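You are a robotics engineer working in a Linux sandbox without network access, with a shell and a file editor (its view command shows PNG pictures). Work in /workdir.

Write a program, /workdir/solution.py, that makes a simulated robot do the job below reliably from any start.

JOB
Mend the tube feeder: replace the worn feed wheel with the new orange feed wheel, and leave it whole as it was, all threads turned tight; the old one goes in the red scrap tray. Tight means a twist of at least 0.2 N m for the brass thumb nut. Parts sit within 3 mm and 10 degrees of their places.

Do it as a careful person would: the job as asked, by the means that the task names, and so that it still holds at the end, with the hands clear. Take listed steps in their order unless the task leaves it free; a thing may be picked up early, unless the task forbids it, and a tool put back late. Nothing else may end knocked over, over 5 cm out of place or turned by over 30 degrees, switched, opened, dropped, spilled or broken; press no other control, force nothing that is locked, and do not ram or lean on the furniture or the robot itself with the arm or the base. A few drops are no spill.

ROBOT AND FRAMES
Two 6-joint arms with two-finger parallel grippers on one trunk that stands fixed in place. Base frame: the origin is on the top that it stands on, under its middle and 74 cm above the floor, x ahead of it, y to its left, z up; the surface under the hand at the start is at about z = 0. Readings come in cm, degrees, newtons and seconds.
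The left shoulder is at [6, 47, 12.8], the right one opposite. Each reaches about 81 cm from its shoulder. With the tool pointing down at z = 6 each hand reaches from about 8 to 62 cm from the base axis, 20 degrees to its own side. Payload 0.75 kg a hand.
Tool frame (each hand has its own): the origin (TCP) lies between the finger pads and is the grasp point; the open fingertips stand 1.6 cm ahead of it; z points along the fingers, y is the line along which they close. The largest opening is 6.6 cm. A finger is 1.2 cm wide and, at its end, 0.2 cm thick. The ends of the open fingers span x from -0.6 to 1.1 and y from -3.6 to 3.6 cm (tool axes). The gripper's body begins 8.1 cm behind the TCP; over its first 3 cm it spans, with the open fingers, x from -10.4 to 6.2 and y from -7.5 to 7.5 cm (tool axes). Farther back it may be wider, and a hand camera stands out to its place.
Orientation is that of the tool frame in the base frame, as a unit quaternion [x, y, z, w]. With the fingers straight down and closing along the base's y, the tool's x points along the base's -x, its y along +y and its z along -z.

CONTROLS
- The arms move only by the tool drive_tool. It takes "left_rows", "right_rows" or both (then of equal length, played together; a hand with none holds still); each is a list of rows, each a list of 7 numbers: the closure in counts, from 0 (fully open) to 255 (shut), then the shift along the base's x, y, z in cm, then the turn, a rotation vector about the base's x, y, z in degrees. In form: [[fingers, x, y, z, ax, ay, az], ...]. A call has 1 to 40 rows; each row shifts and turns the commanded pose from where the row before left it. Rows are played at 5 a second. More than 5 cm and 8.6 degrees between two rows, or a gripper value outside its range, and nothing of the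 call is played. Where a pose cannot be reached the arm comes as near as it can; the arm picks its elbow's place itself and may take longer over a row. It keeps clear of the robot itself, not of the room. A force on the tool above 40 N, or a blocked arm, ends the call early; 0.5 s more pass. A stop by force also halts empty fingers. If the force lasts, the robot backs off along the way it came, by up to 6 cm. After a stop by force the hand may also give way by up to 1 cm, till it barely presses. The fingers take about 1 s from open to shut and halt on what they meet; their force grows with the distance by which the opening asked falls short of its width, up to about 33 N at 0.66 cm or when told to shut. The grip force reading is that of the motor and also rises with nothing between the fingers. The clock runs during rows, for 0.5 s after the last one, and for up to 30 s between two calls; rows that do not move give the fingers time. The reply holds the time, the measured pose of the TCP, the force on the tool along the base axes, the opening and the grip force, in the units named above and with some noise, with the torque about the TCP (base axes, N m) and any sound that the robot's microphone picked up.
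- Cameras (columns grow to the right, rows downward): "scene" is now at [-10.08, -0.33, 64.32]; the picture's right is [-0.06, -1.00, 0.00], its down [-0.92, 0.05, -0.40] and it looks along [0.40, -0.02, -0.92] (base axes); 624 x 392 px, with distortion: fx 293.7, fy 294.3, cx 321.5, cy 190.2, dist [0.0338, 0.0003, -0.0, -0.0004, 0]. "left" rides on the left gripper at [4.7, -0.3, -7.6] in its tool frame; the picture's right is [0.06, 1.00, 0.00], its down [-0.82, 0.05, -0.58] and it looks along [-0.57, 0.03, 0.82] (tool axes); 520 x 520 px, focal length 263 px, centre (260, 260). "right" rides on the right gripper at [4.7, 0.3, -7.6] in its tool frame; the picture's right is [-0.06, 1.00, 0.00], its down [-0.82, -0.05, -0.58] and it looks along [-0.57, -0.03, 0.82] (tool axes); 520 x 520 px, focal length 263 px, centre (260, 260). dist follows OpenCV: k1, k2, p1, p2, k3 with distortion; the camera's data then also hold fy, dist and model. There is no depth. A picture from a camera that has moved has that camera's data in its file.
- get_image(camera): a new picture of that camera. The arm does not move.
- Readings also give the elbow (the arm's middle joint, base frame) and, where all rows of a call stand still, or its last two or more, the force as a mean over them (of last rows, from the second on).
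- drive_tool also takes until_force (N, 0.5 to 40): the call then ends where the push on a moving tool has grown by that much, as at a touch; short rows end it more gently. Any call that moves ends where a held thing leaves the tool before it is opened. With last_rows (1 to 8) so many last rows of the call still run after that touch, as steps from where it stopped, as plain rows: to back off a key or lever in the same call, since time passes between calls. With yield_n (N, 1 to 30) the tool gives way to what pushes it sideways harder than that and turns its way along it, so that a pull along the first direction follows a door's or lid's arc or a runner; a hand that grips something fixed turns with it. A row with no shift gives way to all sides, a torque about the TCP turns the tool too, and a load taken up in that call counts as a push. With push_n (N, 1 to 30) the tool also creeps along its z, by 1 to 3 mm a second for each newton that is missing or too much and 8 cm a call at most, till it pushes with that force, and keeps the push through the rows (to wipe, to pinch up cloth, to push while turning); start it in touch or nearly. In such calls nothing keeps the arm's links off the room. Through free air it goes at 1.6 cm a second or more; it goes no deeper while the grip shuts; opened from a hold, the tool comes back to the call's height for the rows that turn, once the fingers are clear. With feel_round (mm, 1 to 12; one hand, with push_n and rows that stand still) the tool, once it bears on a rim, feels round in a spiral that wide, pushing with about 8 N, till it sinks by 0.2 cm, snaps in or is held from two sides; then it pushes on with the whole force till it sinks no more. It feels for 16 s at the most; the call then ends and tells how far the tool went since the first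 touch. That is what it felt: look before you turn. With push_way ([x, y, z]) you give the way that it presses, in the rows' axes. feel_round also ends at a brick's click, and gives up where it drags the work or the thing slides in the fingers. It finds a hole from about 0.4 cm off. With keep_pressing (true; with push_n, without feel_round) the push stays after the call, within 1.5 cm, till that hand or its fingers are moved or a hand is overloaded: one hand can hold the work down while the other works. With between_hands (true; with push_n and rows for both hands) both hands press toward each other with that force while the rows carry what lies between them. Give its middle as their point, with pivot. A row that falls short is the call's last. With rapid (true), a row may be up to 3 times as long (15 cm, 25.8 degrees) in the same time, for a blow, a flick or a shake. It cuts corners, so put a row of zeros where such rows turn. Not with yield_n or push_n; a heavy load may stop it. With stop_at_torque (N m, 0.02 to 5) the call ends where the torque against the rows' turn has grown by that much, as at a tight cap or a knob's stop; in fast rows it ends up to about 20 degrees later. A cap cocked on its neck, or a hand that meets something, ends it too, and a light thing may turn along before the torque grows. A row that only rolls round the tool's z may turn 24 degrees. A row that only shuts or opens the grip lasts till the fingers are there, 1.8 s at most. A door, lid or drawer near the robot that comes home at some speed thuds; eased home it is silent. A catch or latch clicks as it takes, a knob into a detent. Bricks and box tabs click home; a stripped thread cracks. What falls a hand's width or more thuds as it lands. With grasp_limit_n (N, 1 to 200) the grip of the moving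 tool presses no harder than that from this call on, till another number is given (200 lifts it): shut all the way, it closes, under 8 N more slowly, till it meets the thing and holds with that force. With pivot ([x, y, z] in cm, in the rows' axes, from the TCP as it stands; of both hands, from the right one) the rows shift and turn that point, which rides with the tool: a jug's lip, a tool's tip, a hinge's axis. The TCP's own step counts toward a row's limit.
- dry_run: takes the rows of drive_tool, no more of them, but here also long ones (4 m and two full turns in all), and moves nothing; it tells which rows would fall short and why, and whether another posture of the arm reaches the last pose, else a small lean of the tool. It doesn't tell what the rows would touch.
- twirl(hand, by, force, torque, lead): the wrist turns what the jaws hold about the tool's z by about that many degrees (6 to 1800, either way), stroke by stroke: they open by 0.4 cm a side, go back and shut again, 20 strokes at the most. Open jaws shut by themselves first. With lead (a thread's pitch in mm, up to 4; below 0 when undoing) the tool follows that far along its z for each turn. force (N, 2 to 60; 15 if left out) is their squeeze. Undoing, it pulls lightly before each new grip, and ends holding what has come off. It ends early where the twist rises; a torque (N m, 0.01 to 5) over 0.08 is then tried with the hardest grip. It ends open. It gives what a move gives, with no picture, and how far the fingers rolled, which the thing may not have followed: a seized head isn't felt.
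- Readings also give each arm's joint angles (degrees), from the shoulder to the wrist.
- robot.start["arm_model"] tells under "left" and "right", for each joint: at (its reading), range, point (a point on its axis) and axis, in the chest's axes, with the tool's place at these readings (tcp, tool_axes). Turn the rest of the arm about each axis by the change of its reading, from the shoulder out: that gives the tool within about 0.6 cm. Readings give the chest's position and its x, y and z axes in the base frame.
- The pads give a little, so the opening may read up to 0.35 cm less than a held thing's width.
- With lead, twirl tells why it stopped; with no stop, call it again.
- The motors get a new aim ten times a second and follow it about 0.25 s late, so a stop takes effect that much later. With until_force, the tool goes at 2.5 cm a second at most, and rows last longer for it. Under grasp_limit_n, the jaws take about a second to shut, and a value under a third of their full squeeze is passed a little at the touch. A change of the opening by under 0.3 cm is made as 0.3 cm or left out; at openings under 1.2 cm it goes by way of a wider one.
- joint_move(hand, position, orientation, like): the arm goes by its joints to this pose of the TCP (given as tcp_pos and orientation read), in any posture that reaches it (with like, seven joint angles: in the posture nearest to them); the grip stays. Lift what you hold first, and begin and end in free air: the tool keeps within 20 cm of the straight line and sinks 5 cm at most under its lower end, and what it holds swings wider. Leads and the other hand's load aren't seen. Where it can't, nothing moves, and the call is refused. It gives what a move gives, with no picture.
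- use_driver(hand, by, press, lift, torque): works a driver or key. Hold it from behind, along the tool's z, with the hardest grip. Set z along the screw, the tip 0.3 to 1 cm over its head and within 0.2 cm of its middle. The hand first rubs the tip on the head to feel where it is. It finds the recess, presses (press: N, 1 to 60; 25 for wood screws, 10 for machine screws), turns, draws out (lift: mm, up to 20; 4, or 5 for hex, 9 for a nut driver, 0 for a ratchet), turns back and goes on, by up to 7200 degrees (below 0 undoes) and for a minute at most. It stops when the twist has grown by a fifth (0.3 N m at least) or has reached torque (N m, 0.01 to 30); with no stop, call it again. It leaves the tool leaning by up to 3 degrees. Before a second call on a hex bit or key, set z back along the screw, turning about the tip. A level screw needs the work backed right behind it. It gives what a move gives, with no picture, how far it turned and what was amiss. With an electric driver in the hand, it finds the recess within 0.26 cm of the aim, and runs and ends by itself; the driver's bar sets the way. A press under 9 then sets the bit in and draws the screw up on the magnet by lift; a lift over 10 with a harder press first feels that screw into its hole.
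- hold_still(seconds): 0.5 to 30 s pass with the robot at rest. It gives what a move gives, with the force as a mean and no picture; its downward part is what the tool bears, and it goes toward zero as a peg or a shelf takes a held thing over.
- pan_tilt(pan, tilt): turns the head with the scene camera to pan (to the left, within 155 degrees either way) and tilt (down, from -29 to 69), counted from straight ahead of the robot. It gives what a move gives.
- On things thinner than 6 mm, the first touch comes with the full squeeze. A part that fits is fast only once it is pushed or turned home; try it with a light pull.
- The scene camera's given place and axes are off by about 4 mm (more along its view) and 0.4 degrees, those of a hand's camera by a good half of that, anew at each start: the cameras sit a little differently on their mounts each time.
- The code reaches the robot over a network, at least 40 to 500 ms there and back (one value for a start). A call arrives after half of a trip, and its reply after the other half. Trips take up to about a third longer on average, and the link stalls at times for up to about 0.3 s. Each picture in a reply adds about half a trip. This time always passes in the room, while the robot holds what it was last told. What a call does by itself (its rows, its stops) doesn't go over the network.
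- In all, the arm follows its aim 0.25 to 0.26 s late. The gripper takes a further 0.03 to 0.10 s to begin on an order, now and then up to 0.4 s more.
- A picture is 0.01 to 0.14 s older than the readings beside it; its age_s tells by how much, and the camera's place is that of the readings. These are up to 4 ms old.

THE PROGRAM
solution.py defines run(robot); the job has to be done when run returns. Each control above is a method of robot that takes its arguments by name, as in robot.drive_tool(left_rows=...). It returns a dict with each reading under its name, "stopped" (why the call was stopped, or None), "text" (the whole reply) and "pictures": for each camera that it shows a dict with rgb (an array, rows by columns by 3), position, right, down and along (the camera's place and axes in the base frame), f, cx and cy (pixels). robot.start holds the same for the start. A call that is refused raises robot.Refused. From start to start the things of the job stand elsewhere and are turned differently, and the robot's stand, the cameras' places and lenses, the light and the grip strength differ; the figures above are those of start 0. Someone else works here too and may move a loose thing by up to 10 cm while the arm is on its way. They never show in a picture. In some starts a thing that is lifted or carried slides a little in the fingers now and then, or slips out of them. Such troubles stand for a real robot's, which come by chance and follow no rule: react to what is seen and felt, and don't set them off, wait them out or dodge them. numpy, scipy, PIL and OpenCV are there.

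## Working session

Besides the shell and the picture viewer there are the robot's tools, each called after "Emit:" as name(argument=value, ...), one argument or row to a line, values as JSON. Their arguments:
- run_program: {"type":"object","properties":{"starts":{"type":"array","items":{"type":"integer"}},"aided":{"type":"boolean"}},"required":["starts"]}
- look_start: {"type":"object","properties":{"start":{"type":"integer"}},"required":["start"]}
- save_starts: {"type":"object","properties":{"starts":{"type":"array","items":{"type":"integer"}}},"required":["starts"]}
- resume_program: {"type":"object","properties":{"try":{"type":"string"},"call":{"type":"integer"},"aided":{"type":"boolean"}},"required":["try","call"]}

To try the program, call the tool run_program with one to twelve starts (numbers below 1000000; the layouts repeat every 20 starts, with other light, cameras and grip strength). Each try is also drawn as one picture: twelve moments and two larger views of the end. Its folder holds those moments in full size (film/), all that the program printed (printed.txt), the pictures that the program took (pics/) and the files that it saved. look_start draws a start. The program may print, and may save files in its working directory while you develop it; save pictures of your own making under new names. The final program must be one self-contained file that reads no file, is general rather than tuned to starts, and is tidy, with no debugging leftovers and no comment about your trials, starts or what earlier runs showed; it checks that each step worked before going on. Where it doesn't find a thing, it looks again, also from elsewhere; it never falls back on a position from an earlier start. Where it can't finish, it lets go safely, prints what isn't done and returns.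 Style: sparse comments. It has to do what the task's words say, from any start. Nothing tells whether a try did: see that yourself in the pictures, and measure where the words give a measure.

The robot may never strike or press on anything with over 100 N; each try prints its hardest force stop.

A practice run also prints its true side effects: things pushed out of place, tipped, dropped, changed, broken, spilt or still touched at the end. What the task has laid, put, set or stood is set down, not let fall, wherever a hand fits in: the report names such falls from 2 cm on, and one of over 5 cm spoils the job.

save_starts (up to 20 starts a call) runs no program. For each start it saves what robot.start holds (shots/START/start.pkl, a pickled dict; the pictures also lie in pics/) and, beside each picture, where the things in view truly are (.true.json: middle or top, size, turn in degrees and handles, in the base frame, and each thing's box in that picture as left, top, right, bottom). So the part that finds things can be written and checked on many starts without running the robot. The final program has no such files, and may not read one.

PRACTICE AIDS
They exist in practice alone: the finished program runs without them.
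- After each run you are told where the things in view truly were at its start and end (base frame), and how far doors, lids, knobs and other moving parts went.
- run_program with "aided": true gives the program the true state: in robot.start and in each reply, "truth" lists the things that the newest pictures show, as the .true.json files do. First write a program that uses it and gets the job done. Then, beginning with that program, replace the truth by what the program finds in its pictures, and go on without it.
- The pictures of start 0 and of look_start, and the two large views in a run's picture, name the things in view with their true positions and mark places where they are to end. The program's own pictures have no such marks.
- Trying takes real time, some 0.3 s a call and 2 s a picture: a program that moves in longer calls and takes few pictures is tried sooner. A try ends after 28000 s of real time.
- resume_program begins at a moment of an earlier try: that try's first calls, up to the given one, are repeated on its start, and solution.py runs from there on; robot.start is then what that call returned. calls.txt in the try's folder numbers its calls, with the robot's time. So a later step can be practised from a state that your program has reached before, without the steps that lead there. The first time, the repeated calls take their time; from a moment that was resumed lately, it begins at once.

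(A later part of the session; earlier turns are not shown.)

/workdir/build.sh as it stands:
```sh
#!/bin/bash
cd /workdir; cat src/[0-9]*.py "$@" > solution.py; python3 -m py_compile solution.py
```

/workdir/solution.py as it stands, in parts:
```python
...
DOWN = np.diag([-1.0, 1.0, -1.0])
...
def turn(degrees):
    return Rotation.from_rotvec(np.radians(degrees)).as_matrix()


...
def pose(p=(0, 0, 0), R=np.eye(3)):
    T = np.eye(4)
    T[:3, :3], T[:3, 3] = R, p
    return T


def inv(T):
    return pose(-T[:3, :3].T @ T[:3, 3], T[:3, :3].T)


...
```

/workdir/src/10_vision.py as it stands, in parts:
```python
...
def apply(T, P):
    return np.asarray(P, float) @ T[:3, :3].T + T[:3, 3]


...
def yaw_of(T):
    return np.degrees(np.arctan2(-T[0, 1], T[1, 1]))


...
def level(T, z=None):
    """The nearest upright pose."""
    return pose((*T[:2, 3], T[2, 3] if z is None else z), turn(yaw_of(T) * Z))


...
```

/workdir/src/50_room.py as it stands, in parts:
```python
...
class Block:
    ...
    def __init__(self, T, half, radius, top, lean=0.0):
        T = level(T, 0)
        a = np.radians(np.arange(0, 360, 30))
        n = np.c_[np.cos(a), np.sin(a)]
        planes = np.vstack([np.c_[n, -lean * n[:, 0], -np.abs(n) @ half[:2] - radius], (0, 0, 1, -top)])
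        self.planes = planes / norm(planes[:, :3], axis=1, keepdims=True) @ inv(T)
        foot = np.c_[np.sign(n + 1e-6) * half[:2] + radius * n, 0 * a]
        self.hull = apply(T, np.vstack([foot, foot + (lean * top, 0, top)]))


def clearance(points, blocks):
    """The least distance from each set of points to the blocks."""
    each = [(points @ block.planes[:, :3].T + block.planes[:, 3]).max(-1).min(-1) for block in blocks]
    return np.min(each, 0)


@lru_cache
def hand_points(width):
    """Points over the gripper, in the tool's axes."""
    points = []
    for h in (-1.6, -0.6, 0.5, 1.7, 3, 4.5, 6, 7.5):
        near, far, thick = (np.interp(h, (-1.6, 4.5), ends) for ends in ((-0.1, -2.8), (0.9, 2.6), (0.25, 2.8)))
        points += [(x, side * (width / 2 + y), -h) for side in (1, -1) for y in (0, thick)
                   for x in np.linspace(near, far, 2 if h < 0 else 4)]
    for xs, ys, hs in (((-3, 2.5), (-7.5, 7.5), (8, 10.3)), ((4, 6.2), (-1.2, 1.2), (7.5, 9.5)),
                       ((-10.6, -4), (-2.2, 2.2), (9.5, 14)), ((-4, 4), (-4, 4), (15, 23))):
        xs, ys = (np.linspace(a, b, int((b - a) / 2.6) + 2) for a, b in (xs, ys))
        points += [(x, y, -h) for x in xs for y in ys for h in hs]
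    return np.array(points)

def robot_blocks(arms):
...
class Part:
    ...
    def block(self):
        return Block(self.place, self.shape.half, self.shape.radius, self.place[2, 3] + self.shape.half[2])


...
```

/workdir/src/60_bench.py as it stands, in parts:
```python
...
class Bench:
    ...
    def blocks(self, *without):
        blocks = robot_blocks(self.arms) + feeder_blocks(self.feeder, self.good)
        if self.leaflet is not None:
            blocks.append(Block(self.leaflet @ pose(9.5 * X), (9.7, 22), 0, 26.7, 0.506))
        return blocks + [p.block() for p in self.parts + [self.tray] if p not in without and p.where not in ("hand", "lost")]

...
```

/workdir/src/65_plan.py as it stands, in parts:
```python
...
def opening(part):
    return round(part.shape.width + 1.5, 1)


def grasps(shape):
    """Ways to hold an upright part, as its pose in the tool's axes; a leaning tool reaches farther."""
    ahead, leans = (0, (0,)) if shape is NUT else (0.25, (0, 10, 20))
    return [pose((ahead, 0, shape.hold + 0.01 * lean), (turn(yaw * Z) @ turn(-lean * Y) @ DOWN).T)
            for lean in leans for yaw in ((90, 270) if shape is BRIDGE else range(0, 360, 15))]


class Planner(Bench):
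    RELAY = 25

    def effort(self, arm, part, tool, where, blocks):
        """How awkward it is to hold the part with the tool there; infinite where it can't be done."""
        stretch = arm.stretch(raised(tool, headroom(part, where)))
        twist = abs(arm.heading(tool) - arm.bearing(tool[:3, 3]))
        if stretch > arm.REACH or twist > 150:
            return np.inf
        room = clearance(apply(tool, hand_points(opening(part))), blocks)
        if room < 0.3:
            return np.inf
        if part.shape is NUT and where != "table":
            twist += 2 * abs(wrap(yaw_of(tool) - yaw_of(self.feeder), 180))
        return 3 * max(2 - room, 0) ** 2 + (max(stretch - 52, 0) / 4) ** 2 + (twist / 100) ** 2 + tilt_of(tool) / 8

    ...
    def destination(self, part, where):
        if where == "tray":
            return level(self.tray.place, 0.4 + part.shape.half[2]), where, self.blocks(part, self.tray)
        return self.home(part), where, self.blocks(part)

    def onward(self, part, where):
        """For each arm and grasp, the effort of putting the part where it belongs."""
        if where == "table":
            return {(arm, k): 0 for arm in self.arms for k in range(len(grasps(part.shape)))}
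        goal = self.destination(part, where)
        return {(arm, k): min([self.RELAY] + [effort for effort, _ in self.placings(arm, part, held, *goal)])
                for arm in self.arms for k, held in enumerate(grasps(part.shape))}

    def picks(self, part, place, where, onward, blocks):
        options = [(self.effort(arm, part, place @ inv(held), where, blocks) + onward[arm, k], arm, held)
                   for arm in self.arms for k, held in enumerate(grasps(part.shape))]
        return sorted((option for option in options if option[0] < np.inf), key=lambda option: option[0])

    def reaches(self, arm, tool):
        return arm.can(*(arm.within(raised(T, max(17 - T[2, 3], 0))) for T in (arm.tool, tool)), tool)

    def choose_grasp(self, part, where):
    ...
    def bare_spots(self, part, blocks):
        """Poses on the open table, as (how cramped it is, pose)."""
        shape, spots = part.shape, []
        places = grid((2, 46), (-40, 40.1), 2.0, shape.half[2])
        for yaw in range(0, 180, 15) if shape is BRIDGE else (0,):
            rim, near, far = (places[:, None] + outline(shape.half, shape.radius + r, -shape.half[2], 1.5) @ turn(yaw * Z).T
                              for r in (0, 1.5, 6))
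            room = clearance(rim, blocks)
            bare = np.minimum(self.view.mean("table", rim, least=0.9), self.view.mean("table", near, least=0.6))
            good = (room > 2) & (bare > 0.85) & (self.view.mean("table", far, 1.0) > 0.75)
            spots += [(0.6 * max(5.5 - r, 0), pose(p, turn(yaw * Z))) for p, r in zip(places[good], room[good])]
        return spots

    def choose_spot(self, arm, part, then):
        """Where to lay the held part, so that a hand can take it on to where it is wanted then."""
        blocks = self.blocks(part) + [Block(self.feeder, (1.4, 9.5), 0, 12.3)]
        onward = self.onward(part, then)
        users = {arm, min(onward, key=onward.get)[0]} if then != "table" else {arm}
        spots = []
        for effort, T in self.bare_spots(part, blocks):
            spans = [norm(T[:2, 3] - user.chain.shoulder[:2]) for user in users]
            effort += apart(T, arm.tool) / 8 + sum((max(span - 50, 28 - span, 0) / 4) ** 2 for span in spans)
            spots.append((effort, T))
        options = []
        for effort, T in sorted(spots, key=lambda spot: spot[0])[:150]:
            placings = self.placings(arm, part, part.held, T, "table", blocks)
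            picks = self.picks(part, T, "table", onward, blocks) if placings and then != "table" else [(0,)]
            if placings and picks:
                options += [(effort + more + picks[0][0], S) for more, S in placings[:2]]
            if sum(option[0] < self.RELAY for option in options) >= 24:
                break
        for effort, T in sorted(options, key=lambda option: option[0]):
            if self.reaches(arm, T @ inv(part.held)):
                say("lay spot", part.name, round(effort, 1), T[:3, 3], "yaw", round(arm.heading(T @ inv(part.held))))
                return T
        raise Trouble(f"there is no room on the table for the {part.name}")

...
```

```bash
        place = None if where == "table" or askew else self.choose_placing(arm, part, where)
        if place is None:
            self.lay(arm, part, where)
        elif where == "tray":
            self.scrap(arm, part, place)
        elif part.shape is NUT:
            self.screw_on(arm, part)
        else:
            self.seat(arm, part, place)

    def let_go(self, arm, where):
        part = arm.part
        arm.relax()
        part.place, part.where, arm.part = level(arm.tool @ part.held), where, None
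        arm.jaws(opening(part))
        arm.glide(arm.within(raised(arm.tool, 3)), step=0.8)

    def set_down(self, arm, part, place, where):
        arm.glide(raised(place, 1.2) @ inv(part.held), step=1.0)
        self.look(arm)
        left = arm.lower(place @ inv(part.held), beyond=1.2, step=0.3, force=5)
        if left > 0.8:
            arm.glide(raised(arm.tool, 2.5), step=0.8)
            raise Trouble(f"something is under the {part.name}")
        self.let_go(arm, where)

    def lay(self, arm, part, then):
        place = self.choose_spot(arm, part, then)
        self.travel(arm, raised(place, headroom(part, "table")) @ inv(part.held))
        ground = apply(level(place, 0), np.vstack([outline(part.shape.half, part.shape.radius + r, 0, 0.7) for r in (0, 1, 2)]))
        bare = self.look(arm)[0].mean("table", ground, 1.0, 0.15)
        say("bare", bare)
        if bare < 0.8:
            raise Trouble("the spot on the table is no longer free")
        self.set_down(arm, part, place, "table")
        self.spot(arm, part)

    def scrap(self, arm, part, place):
        for _ in range(3):
            self.travel(arm, raised(place, headroom(part, "tray")) @ inv(part.held))
            before = self.tray.place
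            self.spot(arm, self.tray)
            place = self.choose_placing(arm, part, "tray")
            if place is None:
                break
            if apart(before, self.tray.place) < 1:
                self.set_down(arm, part, place, "tray")
                view = self.look(arm)[0]
                fit = view.fit(part.shape.edges, part.place, (0.5, 0.5, 0.3, 1, 1, 5))
                say("in tray", round(fit.share, 2), fit.pose[:3, 3], view.mean("brown", apply(fit.pose, part.shape.face)))
                return
        raise Trouble("the tray has moved")

    def hover(self, arm, part, goal):
        """Bring the held part just over its pin; goal gives the tool's pose for a height over its home."""
        arm.settle(goal(entry(part) + 0.8), 0.15, 0.25)
        for _ in range(3):
            self.track(arm)
            if norm(gap_between(arm.tool, goal(entry(part) + 0.3))[:3] * (1, 1, 0.35)) < 0.08:
                return
            arm.settle(goal(entry(part) + 0.3), 0.05, 0.12)

    def seat(self, arm, part, place):
        self.travel(arm, raised(place, headroom(part, "feeder")) @ inv(part.held))
        self.track(arm)
        for nudge in NUDGES:
            def goal(height=0.0, yaw=0.0):
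                return pose((*nudge, height)) @ spun(place, yaw) @ inv(part.held)

            self.hover(arm, part, goal)
            left = arm.lower(goal())
            say("seat", part.name, nudge, round(left, 2))
            if part.shape is WHEEL and 0.4 < left < entry(part) - 1:
                for yaw in (8, -8, 16, -16, 24, -24, 32, -32):
                    arm.glide(goal(left - 0.3, yaw), step=0.3, free=False)
                    left = arm.lower(goal(0, yaw))
                    say("wiggle", yaw, round(left, 2))
                    if left < 0.4:
                        break
            self.track(arm)
            off = gap_between(self.home(part), arm.tool @ part.held)
            say("seated?", off)
            if off[2] < 0.3 and norm(off[:2]) < 0.4:
                self.let_go(arm, "pin")
                return self.check_seat(arm, part)
            arm.glide(goal(entry(part) + 0.8), step=0.5, free=False)
        raise Trouble(f"the {part.name} doesn't go onto its pin")

    def check_seat(self, arm, part):
        home = spun(self.home(part), yaw_of(part.place) - yaw_of(self.feeder))
        fit = self.track(arm).fit(part.shape.edges, home, (0.2, 0.2, 0.4, 1, 1, 3))
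        off = gap_between(home, fit.pose)
        say("check", part.name, round(fit.share, 2), int(fit.count), off)
        if fit.share < 0.25 or norm(off[:3]) > 0.3:
            raise Trouble(f"the {part.name} doesn't sit right")
        part.place, part.where = home, "feeder"

    def screw_on(self, arm, part):
        home = self.home(part)
        middle = arm.bearing(home[:3, 3])
        for k, nudge in enumerate(NUDGES):
            def goal(height):
                T = upright(home[:3, 3] + (*nudge, height - NUT.half[2]), middle + (90, 140)[k % 2])
                return T @ pose(-apply(part.held, -NUT.half))

            if k == 0:
                self.travel(arm, goal(headroom(part, "feeder")))
                self.track(arm)
            self.hover(arm, part, goal)
            left = arm.lower(goal(0.7), beyond=0.9, step=0.2, force=8)
            say("on stud", nudge, round(left, 2), arm.push)
            arm.send(arm.roll_rows(0, middle - STROKE - arm.yaw, -0.1))
            say("turned", arm.tool[:3, 3] - home[:3, 3], arm.push, arm.twist)
            if not arm.comes_up():
                break
            arm.glide(arm.within(raised(arm.tool, 1)), step=0.5)
        else:
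            raise Trouble(f"the {part.name} doesn't catch its thread")
        part.place, part.where, arm.part = raised(home, 0.65), "pin", None
        for _ in range(16):
            arm.send(arm.jaw_rows(NUT_GAP) + arm.roll_rows(NUT_GAP, middle + STROKE - arm.yaw))
            arm.settle(upright(part.place[:3, 3] + NUT.hold * Z, arm.yaw), 0.15, 0.2)
            yaw = arm.yaw
            stopped = arm.send(arm.jaw_rows(0) + arm.roll_rows(0, middle - STROKE - yaw, -0.1), stop_at_torque=0.1)
            say("do up", arm.tool[:3, 3] - home[:3, 3], round(yaw - arm.yaw), arm.width, arm.twist)
            if not arm.grips(part):
                raise Trouble(f"the fingers missed the {part.name}")
            part.place = raised(part.place, max(PITCH * (arm.yaw - yaw) / 360, home[2, 3] - part.place[2, 3]))
            if stopped and self.tighten(arm, part, middle):
                arm.glide(arm.within(raised(arm.tool, 2.5)), step=0.8)
                return self.check_seat(arm, part)
        raise Trouble(f"the {part.name} doesn't get tight")

    def tighten(self, arm, part, middle):
        """Turn in small steps till the twist, beyond the wrist's own friction, is well over 0.2 N m."""
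        arm.send(arm.jaw_rows(NUT_GAP) + arm.roll_rows(NUT_GAP, middle + 100 - arm.yaw))
        self.track(arm)
        arm.send(arm.roll_rows(NUT_GAP, -8) + arm.jaw_rows(NUT_GAP) * 3)
        friction = max(arm.twist, 0)
        arm.settle(upright(part.place[:3, 3] + (NUT.hold - 0.1) * Z, arm.yaw))
        arm.jaws(0)
        twists = []
        while len(twists) < 8 and sum(twist > 0.28 for twist in twists) < 2:
            arm.send(arm.roll_rows(0, -4) + arm.jaw_rows(0) * 3)
            twists.append(arm.twist - friction)
        say("tighten", friction, np.array(twists))
        arm.jaws(NUT_GAP)
        return sum(twist > 0.22 for twist in twists) >= 2

    def give_up(self):
        """Set down what a hand still holds, and get the hands clear."""
        for _ in range(3):
            try:
                self.back_off()
                for arm in self.arms:
                    if arm.part:
                        self.lay(arm, arm.part, "table")
                return self.park(*self.arms)
            except Trouble:
                continue

    def report(self):
        for part in self.parts:
            wanted = "tray" if part.shape is WORN else "feeder"
            if part.where != wanted or not part.handled:
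                print(f"Not done: the {part.name} is not {'in the tray' if wanted == 'tray' else 'refitted'}.")
E
cat > src/90_run.py <<'E'


def run(robot):
    robot = REC(robot)
    job = Job(robot)
    try:
        job.mend()
        print("The feeder is mended.")
    except (Trouble, robot.Refused) as trouble:
        print(f"Stopped: {trouble}.")
        if job.parts:
            job.give_up()
        job.report()
E
cat > dev/rec.py <<'E'


import pickle, time, traceback
_R=[None]
class REC:
    def __init__(self, robot):
        self._r=robot; self.start=robot.start; self.Refused=robot.Refused; self.log=[]; self.f=open('log.txt','w'); self.truth=robot.start.get('truth'); _R[0]=self; self.t=0; self.t0=time.time(); self.pics=0
    def __getattr__(self,name):
        fn=getattr(self._r,name)
        def call(**k):
            o=fn(**k); self.log.append((name,k,{a:b for a,b in o.items() if a!='pictures'},{c:{a:b for a,b in p.items() if a!='rgb'} for c,p in o.get('pictures',{}).items()}))
            self.t=o.get('time_s',self.t)
            if name=='get_image': self.truth=o.get('truth'); self.pics+=1
            if o.get('stopped'): say(name,'STOPPED',o['stopped'])
            if name=='drive_tool':
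                x=' | '.join(l for l in o['text'].split('\n') if not l.startswith(('left_','right_','chest','head','time_s','truth'))).split('left joints allow')[0].split('right joints allow')[0]
                if any(w in x for w in ('sound','heard','thud','click','crack','short','reach','slid','slip')): say('TEXT',x[:400])
            return o
        return call
def say(*a):
    r=_R[0]
    with np.printoptions(precision=2,suppress=True,linewidth=250): print(f'[{len(r.log)} p{r.pics-1}]',*a,file=r.f,flush=True)
def TRUTH():
    return ' '.join('%s%s/%s/%s'%({'orange feed wheel':'O','worn feed wheel':'W','bearing bridge':'B','brass thumb nut':'N','black spacer':'S','red scrap tray':'T'}[t['name']],str(t['centre']).replace(' ',''),round(t['yaw']),t['tilt']) for t in _R[0].truth or [] if t['name'] not in ('leaflet','scrap'))
def CLOCK(): return f'robot {_R[0].t:.0f}s real {time.time()-_R[0].t0:.0f}s'
_run=run
_spot=Bench.look
def _look(self,arm,wide=False):
    out=_spot(self,arm,wide); _R[0].__dict__.setdefault('views',{})[_R[0].pics-1]=dict(side=arm.side,mount=arm.mount,tool=arm.tool,width=arm.width,feeder=self.feeder,held=arm.part and arm.part.name,parts=[(p.name,p.where,p.place,p.held) for p in self.parts+[self.tray]])
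    return out
Bench.look=_look
def run(robot):
    try: _run(robot)
    except Exception: say(traceback.format_exc()); print(traceback.format_exc())
    finally:
        say('END',CLOCK()); pickle.dump((_R[0].log,_R[0].__dict__.get('views')),open('log.pkl','wb'))
E
cat > dev/dv.py <<'E'
import glob, pickle, sys, json
VERB=[True]
def say(*a):
    if VERB[0]: print(*a)
def TRUTH(): return ''
def CLOCK(): return ''
for f in sorted(glob.glob('/workdir/src/[0-7]*.py')): exec(compile(open(f).read(), f, 'exec'))
np.set_printoptions(precision=2, suppress=True, linewidth=170)
def draw(pic, T, E, scale=2, im=None, col=(0,255,0), gamma=.8):
    if im is None:
        im=cv2.resize((255*(pic.rgb/255.)**gamma).astype(np.uint8),None,fx=scale,fy=scale,interpolation=cv2.INTER_CUBIC)
    E,uv,n=project_edges(pic,T,E)
    if len(E)==0: return im
    off,st=match_edges(pic,E,uv,n,.7)
    for p,o,s in zip(uv,off,st):
        q=np.rint((p+.5)*scale-.5).astype(int)
        c=col if s>.3 and abs(o)<.8 else (255,0,255)
        cv2.rectangle(im,(q[0],q[1]),(q[0]+1,q[1]+1),c,-1)
    return im
def sheet(ims, cols, path='/workdir/view/a.png'):
    ims=list(ims)
    while len(ims)%cols: ims.append(np.zeros_like(ims[0]))
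    cv2.imwrite(path, np.vstack([np.hstack(ims[i:i+cols]) for i in range(0,len(ims),cols)])[...,::-1])
def tool_of(o,side): return pose(o[side+'_tcp_pos'],Rotation.from_quat(o[side+'_orientation']).as_matrix())
E
cat > dev/plan1.py <<'E'
# offline: perception on start pictures + planning of the whole sequence with a fake robot
from dv import *
import time
class Fake:
    class Refused(Exception): pass
    def __init__(s,st): s.start=st
    def get_image(s,camera): return {'pictures':s.start['pictures']}
    def dry_run(s,**k): return {'text':'every row is in reach'}
def teleport(arm,*goals,**k):
    for A,B in zip([arm.tool,*goals],goals):
        for T in arm.between(A,B,4):
            arm.q,ok=arm.joints_for(T,arm.q); assert ok,T
    arm.aim=arm.tool
Arm.glide=teleport
for s in eval(sys.argv[1]):
    t0=time.time(); VERB[0]=False
    j=Job(Fake(pickle.load(open(f'/workdir/shots/{s}/start.pkl','rb'))))
    for a in j.arms: a.glide(a.rest)
    assert j.find_feeder(); j.take_stock(); out=[]
    print('START',s,j.feeder[:2,3],j.good,'tray',j.tray.place[:2,3]-j.feeder[:2,3],round(yaw_of(j.tray.place)),'wheel',j.parts[-1].place[:2,3],'leaf',j.leaflet[:2,3],round(yaw_of(j.leaflet)))
    *upper,worn,new=j.parts
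    try:
      for part,where in [(p,'table') for p in upper]+[(worn,'tray')]+[(p,'feeder') for p in [new]+upper[::-1]]:
        for _ in range(3):
            if part.where==where: break
            arm,held=j.choose_grasp(part,where); arm.width=opening(part)
            j.travel(arm,raised(part.place,headroom(part,part.where))@inv(held)); y0=arm.yaw
            part.held,part.where,arm.part=held,'hand',part; arm.width=part.shape.width
            place=None if where=='table' else j.choose_placing(arm,part,where); w=where
            if place is None: place=j.choose_spot(arm,part,where); w='table'
            j.travel(arm,raised(place,headroom(part,w))@inv(held))
            out.append(f"{part.name[:6]}:{arm.side[0]}{y0:.0f}/{tilt_of(held):.0f}>{w[:2]}{arm.yaw:.0f}"+(f"({place[0,3]:.0f},{place[1,3]:.0f})" if w=='table' else ''))
            part.place,part.where,arm.part=place,w,None; j.park(arm)
    except Trouble as e: out.append(f'TROUBLE {part.name} {e}')
    print('   ',' '.join(out),f'{time.time()-t0:.0f}s',flush=True)
E
cd dev && (python3 plan1.py "range(0,10)" > /tmp/p0.txt 2>&1 & python3 plan1.py "range(10,20)" > /tmp/p1.txt 2>&1; wait); cat /tmp/p0.txt /tmp/p1.txt
```

```text
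START 0 [17.98  5.22] -2.3 tray [  1.69 -26.86] -1 wheel [ 9.61 -0.98] leaf [32.71 15.14] 15
    left t:l-0/0>ta-60(22,24) right :r-0/0>ta90(8,-12) bridge:l-90/0>ta-90(6,20) TROUBLE spacer no hand gets at the spacer 5s
START 1 [ 32.46 -10.04] -2.3 tray [  1.76 -26.16] -180 wheel [15.61  2.2 ] leaf [44.49 -9.39] 2
    left t:r0/0>ta75(20,-6) right :r0/0>ta60(20,-18) bridge:r90/0>ta90(10,-16) spacer:r60/0>ta75(22,-26) worn w:r90/0>tr15 new wh:r50/0>fe90 spacer:r60/0>fe60 bridge:r90/0>fe90 right :r60/0>fe0 left t:r75/0>fe0 10s
START 2 [13.51 -0.36] -2.3 tray [  1.91 -26.83] 0 wheel [10.62 21.54] leaf [38.17 -9.7 ] -13
    left t:l0/0>ta-60(20,18) right :r0/0>ta60(2,-12) bridge:r90/0>ta75(32,-4) spacer:l-90/0>ta-75(26,4) worn w:r90/0>tr60 new wh:l-50/0>fe-90 spacer:l-75/0>fe-75 bridge:r75/0>fe90 right :r60/0>fe0 left t:l-60/0>fe0 11s
START 3 [22.17  4.97] -2.3 tray [  1.76 -26.83] -1 wheel [35.51 23.22] leaf [45.35 -8.68] 20
    left t:l-0/0>ta-45(22,24) right :r-0/0>ta90(10,-8) bridge:l-90/0>ta-90(10,16) spacer:l-60/0>ta-60(34,16) worn w:r90/10>tr59 new wh:l-10/0>fe-90 spacer:l-60/0>fe-75 bridge:l-90/0>fe-90 right :r90/0>fe-0 left t:l-45/0>fe-0 10s
START 4 [23.05  4.8 ] -2.3 tray [  1.7  -26.78] 0 wheel [12.79  0.31] leaf [40.73 15.46] -16
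    left t:l-0/0>ta-45(24,24) right :r-0/0>ta75(12,-10) bridge:l-90/0>ta-90(10,18) spacer:l-60/0>ta-45(34,18) worn w:r90/10>tr60 new wh:l-10/10>fe-90 spacer:l-45/0>fe-60 bridge:l-90/0>fe-90 right :r75/0>fe-0 left t:l-45/0>fe-0 12s
START 5 [27.92 -5.08] -2.3 tray [  1.88 -26.97] 0 wheel [16.89  3.8 ] leaf [ 45.38 -18.51] -1
    left t:l0/0>ta-45(28,14) right :r0/0>ta75(16,-14) bridge:r90/0>ta60(6,-14) spacer:r60/0>ta75(16,-4) worn w:r90/0>tr30 new wh:r170/0>fe90 spacer:r75/0>fe60 bridge:r60/0>fe90 right :r75/0>fe0 left t:l-45/0>fe0 12s
START 6 [13.41  9.57] -2.3 tray [  1.77 -26.86] 0 wheel [ 4.19 30.55] leaf [26.72 11.86] 7
    left t:l-0/0>ta-90(2,18) right :l-0/0>ta-60(2,12) bridge:l-90/0>ta-165(2,24) spacer:l-90/0>ta-90(20,26) worn w:r90/10>tr75 new wh:l-70/0>fe-90 spacer:l-90/0>fe-75 bridge:l-165/0>fe-90 right :l-60/0>fe-0 left t:l-90/0>fe-0 11s
START 7 [28.16 -4.93] -2.3 tray [  1.74 -26.94] -180 wheel [26.59 29.36] leaf [54.42 -4.91] 17
    left t:l-0/0>ta-45(28,14) right :r-0/0>ta75(16,-12) bridge:r90/0>ta75(14,4) spacer:r60/0>ta45(40,-18) worn w:r90/0>tr30 new wh:l-70/0>fe-90 spacer:r45/0>fe60 bridge:r75/0>fe90 right :r75/0>fe-0 left t:l-45/0>fe-0 11s
START 8 [17.21  4.63] -2.3 tray [  1.71 -26.83] 0 wheel [13.64 23.15] leaf [38.91 -5.61] -5
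    left t:l-0/0>ta-90(6,16) right :r-0/0>ta60(28,-10) bridge:l-90/0>ta-60(28,20) spacer:l-60/0>ta-90(28,8) worn w:r90/0>tr60 new wh:l-110/0>fe-90 spacer:l-90/0>fe-75 bridge:l-60/0>fe-90 right :r60/0>fe-0 left t:l-90/0>fe-0 11s
START 9 [22.51  4.76] -2.3 tray [  1.85 -26.85] 0 wheel [21.48 28.86] leaf [43.02 -6.46] 4
    left t:l0/0>ta-45(34,10) right :r0/0>ta75(12,-10) bridge:l-90/0>ta-90(10,16) spacer:l-60/0>ta-45(34,18) worn w:r90/10>tr60 new wh:l-70/0>fe-90 spacer:l-45/0>fe-75 bridge:l-90/0>fe-90 right :r75/0>fe0 left t:l-45/0>fe0 10s
START 10 [28.37 -0.05] -2.3 tray [  1.79 -26.92] 0 wheel [31.23 23.23] leaf [46.18  9.81] 19
    left t:l0/0>ta-75(16,8) right :r0/0>ta75(16,-8) bridge:r90/0>ta120(12,-18) TROUBLE spacer no hand gets at the spacer 5s
START 11 [13.55  4.77] -2.3 tray [  1.88 -26.9 ] 0 wheel [ 8.3  30.74] leaf [38.34 11.59] 8
    left t:l0/0>ta-90(2,16) right :r0/0>ta60(24,-10) bridge:l-90/0>ta-60(26,16) spacer:l-90/0>ta-90(6,22) worn w:r90/0>tr75 new wh:l-70/0>fe-90 spacer:l-90/0>fe-75 bridge:l-60/0>fe-90 right :r60/0>fe0 left t:l-90/0>fe0 11s
START 12 [22.76 -0.09] -2.3 tray [  1.77 -26.94] 0 wheel [18.35 17.6 ] leaf [33.59  5.1 ] 11
    left t:l-0/0>ta-90(10,8) right :r-0/0>ta90(10,-8) bridge:r90/0>ta120(6,-20) spacer:l-75/0>ta-135(12,0) worn w:r90/0>tr45 new wh:l-10/0>fe-90 spacer:l-135/0>fe-75 bridge:r120/0>fe90 right :r90/0>fe-0 left t:l-90/0>fe-0 12s
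START 13 [17.43  4.97] -2.3 tray [  1.75 -26.85] 0 wheel [32.32  6.02] leaf [37.21  9.93] -2
    left t:l-0/0>ta-90(6,16) right :r-0/0>ta90(8,-12) bridge:l-90/0>ta-15(22,24) spacer:l-75/0>ta-30(28,14) worn w:r90/0>tr60 new wh:l-170/0>fe-90 spacer:l-30/0>fe-75 bridge:l-15/0>fe-90 right :r90/0>fe-0 left t:l-90/0>fe-0 11s
START 14 [27.58 -4.83] -2.3 tray [  1.86 -26.87] 1 wheel [18.16  6.09] leaf [47.54  1.05] 0
    left t:l0/0>ta-45(28,14) right :r0/0>ta75(16,-12) bridge:r90/0>ta135(10,-18) spacer:r60/0>ta75(16,-4) worn w:r90/0>tr31 new wh:r170/0>fe90 spacer:r75/0>fe60 bridge:r135/0>fe90 right :r75/0>fe0 left t:l-45/0>fe0 12s
START 15 [23.17  5.92] -2.3 tray [  1.88 -26.77] 0 wheel [35.87  8.96] leaf [43.21  3.93] 8
    left t:l0/0>ta-45(24,26) right :r0/0>ta75(12,-8) bridge:l-90/0>ta-90(12,10) spacer:l-60/0>ta-45(34,18) worn w:r90/10>tr60 new wh:l-110/0>fe-90 spacer:l-45/0>fe-60 bridge:l-90/0>fe-90 right :r75/0>fe0 left t:l-45/0>fe0 13s
START 16 [22.47  0.15] -2.3 tray [  1.84 -26.82] 0 wheel [35.21 23.98] leaf [ 36.49 -11.59] 7
    left t:l0/0>ta-60(24,20) right :r0/0>ta90(10,-8) bridge:l-90/0>ta-90(10,16) spacer:l-60/0>ta-75(32,16) worn w:r90/0>tr45 new wh:l-10/0>fe-90 spacer:l-75/0>fe-75 bridge:l-90/0>fe-90 right :r90/0>fe0 left t:l-60/0>fe0 11s
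START 17 [33.37  4.89] -2.3 tray [  1.57 -26.77] 180 wheel [20.53  3.17] leaf [49.51 11.23] 8
    left t:l-0/0>ta-45(34,24) right :r-0/0>ta60(22,-6) bridge:l-90/0>ta-120(16,14) spacer:l-60/0>ta-75(22,10) worn w:r90/20>tr45 new wh:l-70/0>fe-90 spacer:l-75/0>fe-60 bridge:l-120/0>fe-90 right :r60/0>fe-0 left t:l-45/0>fe-0 10s
START 18 [33.16 10.66] -2.3 tray [  2.04 -26.82] 0 wheel [23.11  7.58] leaf [54.86 20.51] -14
    left t:l1/0>ta-30(32,30) right :l1/0>ta-75(22,-2) bridge:l-89/0>ta-120(18,18) spacer:l-44/0>ta-30(44,26) worn w:l-89/0>ta-75(14,2) worn w:r75/0>tr45 new wh:l-150/0>fe-89 spacer:l-30/0>fe-44 bridge:l-120/0>fe-89 right :l-75/0>fe1 left t:l-30/0>fe1 13s
START 19 [23.48 -5.88] -2.3 tray [  1.82 -26.89] 0 wheel [ 14.6 -11. ] leaf [ 47.35 -13.21] -4
    left t:l0/0>ta-60(24,14) right :r0/0>ta75(12,-20) bridge:r90/0>ta75(12,4) spacer:r75/0>ta45(34,-20) worn w:r90/0>tr30 new wh:r30/20>fe90 spacer:r45/0>fe75 bridge:r75/0>fe90 right :r75/0>fe0 left t:l-60/0>fe0 10s
```

```bash
cd /workdir/dev && cat >> plan1.py <<'E'
    if len(sys.argv)>2:
        print([(p.name,p.where) for p in j.parts])
        o=j.picks(part,part.place,part.where,j.onward(part,where),j.blocks(part)); print(len(o),[(round(e,1),a.side,round(yaw_of(part.place@inv(h)))) for e,a,h in o[:5]])
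        for a in j.arms: print(a.tool,a.q)
        tool=part.place@inv(grasps(part.shape)[18]); print(tool,[round(float(clearance(apply(tool,hand_points(3.5)),[b])),1) for b in j.blocks(part)])
E
python3 plan1.py "[10]" 1
```

```text
START 10 [28.37 -0.05] -2.3 tray [  1.79 -26.92] 0 wheel [31.23 23.23] leaf [46.18  9.81] 19
    left t:l0/0>ta-75(16,8) right :r0/0>ta75(16,-8) bridge:r90/0>ta120(12,-18) TROUBLE spacer no hand gets at the spacer 4s
[('left thumb nut', 'table'), ('right thumb nut', 'table'), ('bridge', 'table'), ('spacer', 'feeder'), ('worn wheel', 'feeder'), ('new wheel', 'table')]
0 []
[[-1. -0.  0. 20.]
 [-0.  1.  0. 35.]
 [-0.  0. -1. 26.]
 [ 0.  0.  0.  1.]] [ 40.6  -32.67 113.65   0.02  99.06  40.55]
[[ -1.   0.   0.  20.]
 [  0.   1.  -0. -35.]
 [ -0.  -0.  -1.  26.]
 [  0.   0.   0.   1.]] [ 40.58 -32.67 113.65   0.02  99.05  40.54]
[[-0.    1.    0.   28.37]
 [ 1.    0.    0.    2.  ]
 [ 0.    0.   -1.    9.5 ]
 [ 0.    0.    0.    1.  ]] [15.8, 16.2, 17.7, 20.3, 33.2, 35.7, 42.0, 32.3, 34.8, 41.1, 6.6, 2.9, 4.4, 2.0, 2.3, 1.7, 3.0, 1.2, 1.7, 6.3, 2.3, 18.0, 8.9, 10.5, 16.5, 0.3, 15.0, 16.0]
```

```bash
cd /workdir && python3 - <<'E'
p='/workdir/src/50_room.py'; s=open(p).read()
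s=s.replace("        T = level(T, 0)\n        a =","        T, self.top = level(T, 0), top\n        a =")
open(p,'w').write(s)
p='/workdir/src/65_plan.py'; s=open(p).read()
s=s.replace('''        room = clearance(apply(tool, hand_points(opening(part))), blocks)
''','''        points = apply(tool, hand_points(opening(part)))
        room = clearance(points, [block for block in blocks if block.top > points[:, 2].min() - 0.15])
''')
s=s.replace('''            room = clearance(rim, blocks)
''','''            room = clearance(rim, blocks)
            cramped = 0.6 * np.maximum(5.5 - room, 0) + 0.3 * np.maximum(10 - clearance(rim, robot_blocks(self.arms)), 0)
''')
s=s.replace('''            spots += [(0.6 * max(5.5 - r, 0), pose(p, turn(yaw * Z))) for p, r in zip(places[good], room[good])]''','''            spots += [(c, pose(p, turn(yaw * Z))) for c, p in zip(cramped[good], places[good])]''')
open(p,'w').write(s)
E
cd dev && (python3 plan1.py "[0,2,6]" > /tmp/p0.txt 2>&1 & python3 plan1.py "[10,11,12]" > /tmp/p1.txt 2>&1; wait); cat /tmp/p0.txt /tmp/p1.txt; cd .. && ./build.sh dev/rec.py && wc solution.py
```

```text
START 0 [17.98  5.22] -2.3 tray [  1.69 -26.86] -1 wheel [ 9.61 -0.98] leaf [32.71 15.14] 15
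    left t:l-0/0>ta-60(22,24) right :r-0/0>ta60(30,-10) bridge:l-90/0>ta-150(2,20) spacer:l-75/0>ta-75(6,14) worn w:r90/0>tr59 new wh:r15/0>ta90(8,-10) new wh:l-75/0>fe-90 spacer:l-75/0>fe-75 bridge:l-150/0>fe-90 right :r60/0>fe-0 left t:l-60/0>fe-0 19s
START 2 [13.51 -0.36] -2.3 tray [  1.91 -26.83] 0 wheel [10.62 21.54] leaf [38.17 -9.7 ] -13
    left t:l0/0>ta-60(20,18) right :r0/0>ta60(26,-14) bridge:r90/0>ta90(32,-4) spacer:l-75/0>ta-30(24,4) worn w:r90/0>tr60 new wh:l-50/0>fe-90 spacer:l-30/0>fe-75 bridge:r90/0>fe90 right :r60/0>fe0 left t:l-60/0>fe0 19s
START 6 [13.41  9.57] -2.3 tray [  1.77 -26.86] 0 wheel [ 4.19 30.55] leaf [26.72 11.86] 7
    left t:l-0/0>ta-90(2,18) right :l-0/0>ta-60(22,-4) bridge:l-90/0>ta-165(2,24) spacer:l-75/0>ta-90(20,26) worn w:r90/10>tr75 new wh:l-70/0>fe-90 spacer:l-90/0>fe-75 bridge:l-165/0>fe-90 right :r105/0>fe-0 left t:l-90/0>fe-0 19s
START 10 [28.37 -0.05] -2.3 tray [  1.79 -26.92] 0 wheel [31.23 23.23] leaf [46.18  9.81] 19
    left t:l0/0>ta-75(16,8) right :r0/0>ta75(16,-8) bridge:r90/0>ta90(44,-22) spacer:l-75/0>ta-75(16,0) worn w:r90/0>tr45 new wh:l-50/0>fe-90 spacer:l-75/0>fe-75 bridge:r90/0>fe90 right :r75/0>fe0 left t:l-75/0>fe0 14s
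START 11 [13.55  4.77] -2.3 tray [  1.88 -26.9 ] 0 wheel [ 8.3  30.74] leaf [38.34 11.59] 8
    left t:l0/0>ta-60(26,12) right :r0/0>ta60(24,-10) bridge:l-90/0>ta-15(22,22) spacer:l-75/0>ta-90(2,16) worn w:r90/0>tr75 new wh:l-70/0>fe-90 spacer:l-90/0>fe-75 bridge:l-15/0>fe-90 right :r60/0>fe0 left t:l-60/0>fe0 17s
START 12 [22.76 -0.09] -2.3 tray [  1.77 -26.94] 0 wheel [18.35 17.6 ] leaf [33.59  5.1 ] 11
    left t:l-0/0>ta-90(10,14) right :r-0/0>ta75(12,-16) bridge:r90/0>ta150(2,-20) spacer:l-75/0>ta-90(12,6) worn w:r90/0>tr45 new wh:l-10/0>fe-90 spacer:l-90/0>fe-75 bridge:r150/0>fe90 right :r75/0>fe-0 left t:l-90/0>fe-0 16s
 1571  9042 73411 solution.py
```

```bash
cd /workdir/dev && sed -e "s/arm,held=j.choose_grasp(part,where); arm.width/VERB[0]=part is new; part is new and print([(round(e,1),a.side,round(a.heading(part.place@inv(h))),round(tilt_of(h))) for e,a,h in j.picks(part,part.place,part.where,j.onward(part,where),j.blocks(part))[:14]]); arm,held=j.choose_grasp(part,where); arm.width/" plan1.py > /tmp/plan2.py && cp /tmp/plan2.py plan2.py && python3 plan2.py "[0]"
```

```text
START 0 [17.98  5.22] -2.3 tray [  1.69 -26.86] -1 wheel [ 9.61 -0.98] leaf [32.71 15.14] 15
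[(np.float64(31.8), 'right', 15, 0), (np.float64(32.3), 'left', 15, 0)]
grasp new wheel right 31.8 yaw 15 lean 0
travel right [ 9.85 -0.91  6.5 ] 15 via None 26.0
lay spot new wheel 11.8 [  8. -10.   1.] yaw 90
travel right [ 8.   -9.75  6.5 ] 90 via None 7.5
travel right [ 20. -35.  26.] 0 via None 26.0
[(np.float64(5.7), 'left', -75, 0), (np.float64(5.8), 'left', -135, 0), (np.float64(6.1), 'left', -135, 10), (np.float64(6.5), 'left', -75, 10), (np.float64(6.5), 'left', -195, 0), (np.float64(6.6), 'left', -15, 0), (np.float64(6.9), 'left', -135, 20), (np.float64(7.2), 'left', -15, 10), (np.float64(7.7), 'right', 105, 10), (np.float64(7.9), 'right', 165, 0), (np.float64(7.9), 'right', 45, 10), (np.float64(8.7), 'right', -15, 10), (np.float64(8.8), 'right', -15, 0), (np.float64(9.1), 'right', 225, 0)]
grasp new wheel left 5.7 yaw -75 lean 0
travel left [  8.06 -10.24   6.5 ] -75 via None 26.0
travel left [17.99  7.27 13.4 ] -90 via None 14.4
travel left [20. 35. 26.] 0 via None 26.0
    left t:l-0/0>ta-60(22,24) right :r-0/0>ta60(30,-10) bridge:l-90/0>ta-150(2,20) spacer:l-75/0>ta-75(6,14) worn w:r90/0>tr59 new wh:r15/0>ta90(8,-10) new wh:l-75/0>fe-90 spacer:l-75/0>fe-75 bridge:l-150/0>fe-90 right :r60/0>fe-0 left t:l-60/0>fe-0 21s
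```

```bash
cd /workdir && rm dev/plan2.py && python3 - <<'E'
p='/workdir/src/65_plan.py'; s=open(p).read()
a=s.index('def grasps(shape)'); b=s.index('class Planner')
s=s[:a]+'''@lru_cache
def grasps(shape):
    """Ways to hold an upright part, as its pose in the tool's axes; those under one key come to the same thing."""
    ahead, leans = (0, (0,)) if shape is NUT else (0.25, (0, -10, 10, 20))
    ways = {}
    for lean in leans:
        for yaw in (90, 270) if shape is BRIDGE else range(0, 360, 10):
            held = pose((ahead, 0, shape.hold + 0.01 * abs(lean)), (turn(yaw * Z) @ turn(-lean * Y) @ DOWN).T)
            ways.setdefault((lean, yaw % {WHEEL: 60, BRIDGE: 360}.get(shape, 1)), []).append(held)
    return ways


'''+s[b:]
a=s.index('    def onward('); b=s.index('    def reaches(')
s=s[:a]+'''    def onward(self, part, where):
        """For each arm and kind of grasp, the effort of putting the part where it belongs."""
        efforts = {(arm, key): 0 for arm in self.arms for key in grasps(part.shape)}
        if where != "table":
            goal = self.destination(part, where)
            for arm, key in efforts:
                placings = self.placings(arm, part, grasps(part.shape)[key][0], *goal)
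                efforts[arm, key] = min(placings[0][0], self.RELAY) if placings else self.RELAY
        return efforts

    def picks(self, part, place, where, onward, blocks):
        options = [(self.effort(arm, part, place @ inv(held), where, blocks) + more, arm, held)
                   for (arm, key), more in onward.items() for held in grasps(part.shape)[key]]
        return sorted((option for option in options if option[0] < np.inf), key=lambda option: option[0])

'''+s[b:]
s=s.replace('''        users = {arm, min(onward, key=onward.get)[0]} if then != "table" else {arm}
''','''        users = {arm, min(onward, key=onward.get)[0]} if then != "table" else {arm}
        onward = {way: effort for way, effort in onward.items() if effort < min(onward.values()) + 3}
''')
open(p,'w').write(s)
E
cd dev && (python3 plan1.py "[0,4,18]" > /tmp/p0.txt 2>&1 & python3 plan1.py "[19,13,17]" > /tmp/p1.txt 2>&1; wait); cat /tmp/p0.txt /tmp/p1.txt; cd .. && ./build.sh dev/rec.py
```

```text
START 0 [17.98  5.22] -2.3 tray [  1.69 -26.86] -1 wheel [ 9.61 -0.98] leaf [32.71 15.14] 15
    left t:l-0/0>ta-60(22,24) right :r-0/0>ta60(30,-10) bridge:l-90/0>ta-150(2,20) spacer:l-70/0>ta-85(6,14) worn w:r90/0>tr59 new wh:l20/0>fe-100 spacer:l-85/0>fe-70 bridge:l-150/0>fe-90 right :r60/0>fe-0 left t:l-60/0>fe-0 11s
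START 4 [23.05  4.8 ] -2.3 tray [  1.7  -26.78] 0 wheel [12.79  0.31] leaf [40.73 15.46] -16
    left t:l-0/0>ta-45(24,24) right :r-0/0>ta75(14,-12) bridge:l-90/0>ta-90(12,18) spacer:l-70/0>ta-55(34,18) worn w:r90/10>tr60 new wh:l-10/10>fe-90 spacer:l-45/0>fe-75 bridge:l-90/0>fe-90 right :r75/0>fe-0 left t:l-55/0>fe5 9s
START 18 [33.16 10.66] -2.3 tray [  2.04 -26.82] 0 wheel [23.11  7.58] leaf [54.86 20.51] -14
    left t:l1/0>ta-30(32,30) right :l1/0>ta-75(22,-2) bridge:l-89/0>ta-120(18,18) spacer:l-69/0>ta-25(44,26) worn w:l-89/0>ta-75(14,2) worn w:r85/0>tr40 new wh:l-150/0>fe-89 spacer:l-25/0>fe-69 bridge:l-120/0>fe-89 right :l-75/0>fe1 left t:l-30/0>fe1 8s
START 19 [23.48 -5.88] -2.3 tray [  1.82 -26.89] 0 wheel [ 14.6 -11. ] leaf [ 47.35 -13.21] -4
    left t:l0/0>ta-60(24,14) right :r0/0>ta75(12,-20) bridge:r90/0>ta90(40,-18) spacer:r70/0>ta25(34,-2) worn w:r90/0>tr30 new wh:r210/10>fe90 spacer:r35/0>fe80 bridge:r90/0>fe90 right :r75/0>fe0 left t:l-60/0>fe0 11s
START 13 [17.43  4.97] -2.3 tray [  1.75 -26.85] 0 wheel [32.32  6.02] leaf [37.21  9.93] -2
    left t:l-0/0>ta-90(6,16) right :r-0/0>ta60(28,-10) bridge:l-90/0>ta0(22,24) spacer:l-70/0>ta-55(30,16) worn w:r90/0>tr60 new wh:l-170/0>fe-90 spacer:l-55/0>fe-70 bridge:l-0/0>fe-90 right :r60/0>fe-0 left t:l-90/0>fe-0 10s
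START 17 [33.37  4.89] -2.3 tray [  1.57 -26.77] 180 wheel [20.53  3.17] leaf [49.51 11.23] 8
    left t:l-0/0>ta-45(34,24) right :r-0/0>ta60(22,-6) bridge:l-90/0>ta-90(22,20) spacer:l-70/0>ta-85(14,10) worn w:r90/20>tr45 new wh:l-70/0>fe-90 spacer:l-75/0>fe-75 bridge:l-90/0>fe-90 right :r60/0>fe-0 left t:l-45/0>fe-0 9s
```

Emit:
run_program(
  starts=[9,1,0,18],
  aided=true,
)

```text
start 9: the program ran to its end; ended at 934 s after 550 calls; force stops 0; side effects: none; picture: runs/010_start9/film.png
truly, at the start (base frame, cm): orange feed wheel middle [22.0, 29.0, 1.0], turned -60.0 degrees; orange feed wheel middle [23.0, 2.7, 6.6], turned -90.0 degrees; bearing bridge middle [23.0, 5.0, 9.8], turned -90.0 degrees; brass thumb nut middle [23.0, 13.0, 11.3], turned -90.0 degrees; brass thumb nut middle [23.0, -3.0, 11.3], turned -90.0 degrees; worn feed wheel middle [23.0, 7.3, 6.6], turned -90.0 degrees; scrap top [25.0, -22.0, 0.4], turned -90.0 degrees; red scrap tray middle [25.0, -22.0, 1.5], turned -90.0 degrees; leaflet middle [52.8, -5.6, 13.3], turned -86.0 degrees
truly, at the end (base frame, cm): orange feed wheel middle [23.0, 7.3, 6.6], turned -90.0 degrees; orange feed wheel middle [23.0, 2.7, 6.6], turned -90.0 degrees; bearing bridge middle [23.0, 4.9, 9.8], turned -90.0 degrees; brass thumb nut middle [34.3, 14.3, 1.0], turned 7.0 degrees; brass thumb nut middle [34.4, -9.9, 1.0], turned -19.0 degrees; worn feed wheel middle [25.2, -21.8, 1.4], turned -137.0 degrees; scrap top [25.0, -22.0, 0.4], turned -90.0 degrees; red scrap tray middle [25.0, -22.0, 1.5], turned -90.0 degrees
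Trying the bridge again: the left camera doesn't show the feeder clearly
Trying the bridge again: the left camera doesn't show the feeder clearly
Trying the bridge again: the left camera doesn't show the feeder clearly
Trying the bridge again: the left camera doesn't show the feeder clearly
Trying the bridge again: the left camera doesn't show the feeder clearly
Trying the bridge again: the left camera doesn't show the feeder clearly
Trying the bridge again: the left camera doesn't show the feeder clearly
Trying the bridge again: the left camera doesn't show the feeder clearly
Trying the bridge again: the left camera doesn't show the feeder clearly
Trying the bridge again: the left camera doesn't show the feeder clearly
Trying the bridge again: the left camera doesn't show the feeder clearly
Trying the bridge again: the left camera doesn't show the feeder clearly
Stopped: the bridge didn't get to its place.
Not done: the left thumb nut is not refitted.
Not done: the right thumb nut is not refitted.
Not done: the bridge is not refitted.

start 1: the program ran to its end; ended at 1012 s after 714 calls; force stops 1, the hardest at 42 N; side effects: none; picture: runs/010_start1/film.png
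truly, at the start (base frame, cm): orange feed wheel middle [16.0, 2.3, 1.0], turned -108.0 degrees; orange feed wheel middle [33.0, -12.3, 6.6], turned -90.0 degrees; bearing bridge middle [33.0, -10.0, 9.8], turned -90.0 degrees; brass thumb nut middle [33.0, -2.0, 11.3], turned -90.0 degrees; brass thumb nut middle [33.0, -18.0, 11.3], turned -90.0 degrees; worn feed wheel middle [33.0, -7.7, 6.6], turned -90.0 degrees; scrap top [35.0, -37.0, 0.4], turned -90.0 degrees; red scrap tray middle [35.0, -37.0, 1.5], turned -90.0 degrees; leaflet middle [53.5, -9.1, 13.3], turned -88.0 degrees
truly, at the end (base frame, cm): orange feed wheel middle [33.0, -7.7, 6.6], turned -96.0 degrees; black spacer middle [33.0, -7.7, 8.4], turned -61.0 degrees; orange feed wheel middle [33.0, -12.3, 6.6], turned -90.0 degrees; black spacer middle [33.0, -12.3, 8.4], turned -90.0 degrees; bearing bridge middle [33.0, -10.0, 9.8], turned -90.0 degrees; brass thumb nut middle [33.0, -2.0, 11.3], turned 59.0 degrees; brass thumb nut middle [33.0, -18.0, 11.3], turned 57.0 degrees; worn feed wheel middle [34.2, -37.0, 1.4], turned -150.0 degrees; scrap top [35.0, -37.0, 0.4], turned -90.0 degrees; red scrap tray middle [35.0, -37.0, 1.5], turned -90.0 degrees
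Trying the worn wheel again: the tray has moved
Trying the bridge again: the right arm was stopped: stopped in row 2 (right hand): the force on the tool passed its limit at 42 N (the readings are from after the stop); the commanded pose is now the measured one
The feeder is mended.

start 0: the program ran to its end; ended at 936 s after 618 calls; force stops 0; side effects: none; picture: runs/010_start0/film.png
truly, at the start (base frame, cm): orange feed wheel middle [9.6, -1.2, 1.0], turned -19.0 degrees; orange feed wheel middle [18.0, 2.7, 6.6], turned -90.0 degrees; bearing bridge middle [18.0, 5.0, 9.8], turned -90.0 degrees; brass thumb nut middle [18.0, 13.0, 11.3], turned -90.0 degrees; brass thumb nut middle [18.0, -3.0, 11.3], turned -90.0 degrees; worn feed wheel middle [18.0, 7.3, 6.6], turned -90.0 degrees; scrap top [20.0, -22.0, 0.4], turned -90.0 degrees; leaflet middle [41.6, 17.4, 13.3], turned -75.0 degrees; red scrap tray middle [20.0, -22.0, 1.5], turned -90.0 degrees
truly, at the end (base frame, cm): orange feed wheel middle [18.0, 7.3, 6.6], turned -30.0 degrees; orange feed wheel middle [18.0, 2.7, 6.6], turned -90.0 degrees; bearing bridge middle [18.0, 5.0, 9.8], turned -90.0 degrees; brass thumb nut middle [20.0, 23.8, 1.0], turned -1.0 degrees; brass thumb nut middle [29.9, -10.5, 1.0], turned -26.0 degrees; worn feed wheel middle [20.0, -22.0, 1.4], turned -120.0 degrees; scrap top [20.0, -22.0, 0.4], turned -90.0 degrees; red scrap tray middle [20.0, -22.0, 1.5], turned -90.0 degrees; leaflet middle [41.6, 17.4, 13.3], turned -75.0 degrees
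Trying the new wheel again: the new wheel isn't where it was seen
Trying the new wheel again: the new wheel isn't where it was seen
Trying the bridge again: the left camera doesn't show the feeder clearly
Trying the bridge again: the left camera doesn't show the feeder clearly
Trying the bridge again: the left camera doesn't show the feeder clearly
Trying the bridge again: the left camera doesn't show the feeder clearly
Trying the bridge again: the left camera doesn't show the feeder clearly
Trying the bridge again: the left camera doesn't show the feeder clearly
Trying the bridge again: the left camera doesn't show the feeder clearly
Trying the bridge again: the left camera doesn't show the feeder clearly
Trying the bridge again: the left camera doesn't show the feeder clearly
Trying the bridge again: the left camera doesn't show the feeder clearly
Trying the bridge again: the left camera doesn't show the feeder clearly
Trying the bridge again: the left camera doesn't show the feeder clearly
Stopped: the bridge didn't get to its place.
Not done: the left thumb nut is not refitted.
Not done: the right thumb nut is not refitted.
Not done: the bridge is not refitted.

start 18: the program ran to its end; ended at 988 s after 687 calls; force stops 0; side effects: none; picture: runs/010_start18/film.png
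truly, at the start (base frame, cm): orange feed wheel middle [22.8, 7.0, 1.0], turned 22.0 degrees; orange feed wheel middle [33.0, 7.7, 6.6], turned -90.0 degrees; black spacer middle [33.0, 7.7, 8.4], turned -90.0 degrees; bearing bridge middle [33.0, 10.0, 9.8], turned -90.0 degrees; brass thumb nut middle [33.0, 18.0, 11.3], turned -90.0 degrees; brass thumb nut middle [33.0, 2.0, 11.3], turned -90.0 degrees; worn feed wheel middle [33.0, 12.3, 6.6], turned -90.0 degrees; scrap top [35.0, -17.0, 0.4], turned -90.0 degrees; red scrap tray middle [35.0, -17.0, 1.5], turned -90.0 degrees; leaflet middle [64.2, 17.4, 13.3], turned -105.0 degrees
truly, at the end (base frame, cm): orange feed wheel middle [33.0, 12.3, 6.6], turned 90.0 degrees; black spacer middle [33.0, 12.3, 8.4], turned -89.0 degrees; orange feed wheel middle [33.0, 7.7, 6.6], turned -90.0 degrees; black spacer middle [33.0, 7.7, 8.4], turned -90.0 degrees; bearing bridge middle [33.0, 10.0, 9.8], turned -90.0 degrees; brass thumb nut middle [33.0, 18.0, 11.3], turned 41.0 degrees; brass thumb nut middle [33.0, 2.0, 11.3], turned 50.0 degrees; worn feed wheel middle [35.1, -16.9, 1.4], turned -134.0 degrees; scrap top [35.0, -17.0, 0.4], turned -90.0 degrees; red scrap tray middle [35.0, -17.0, 1.5], turned -90.0 degrees
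The feeder is mended.
```

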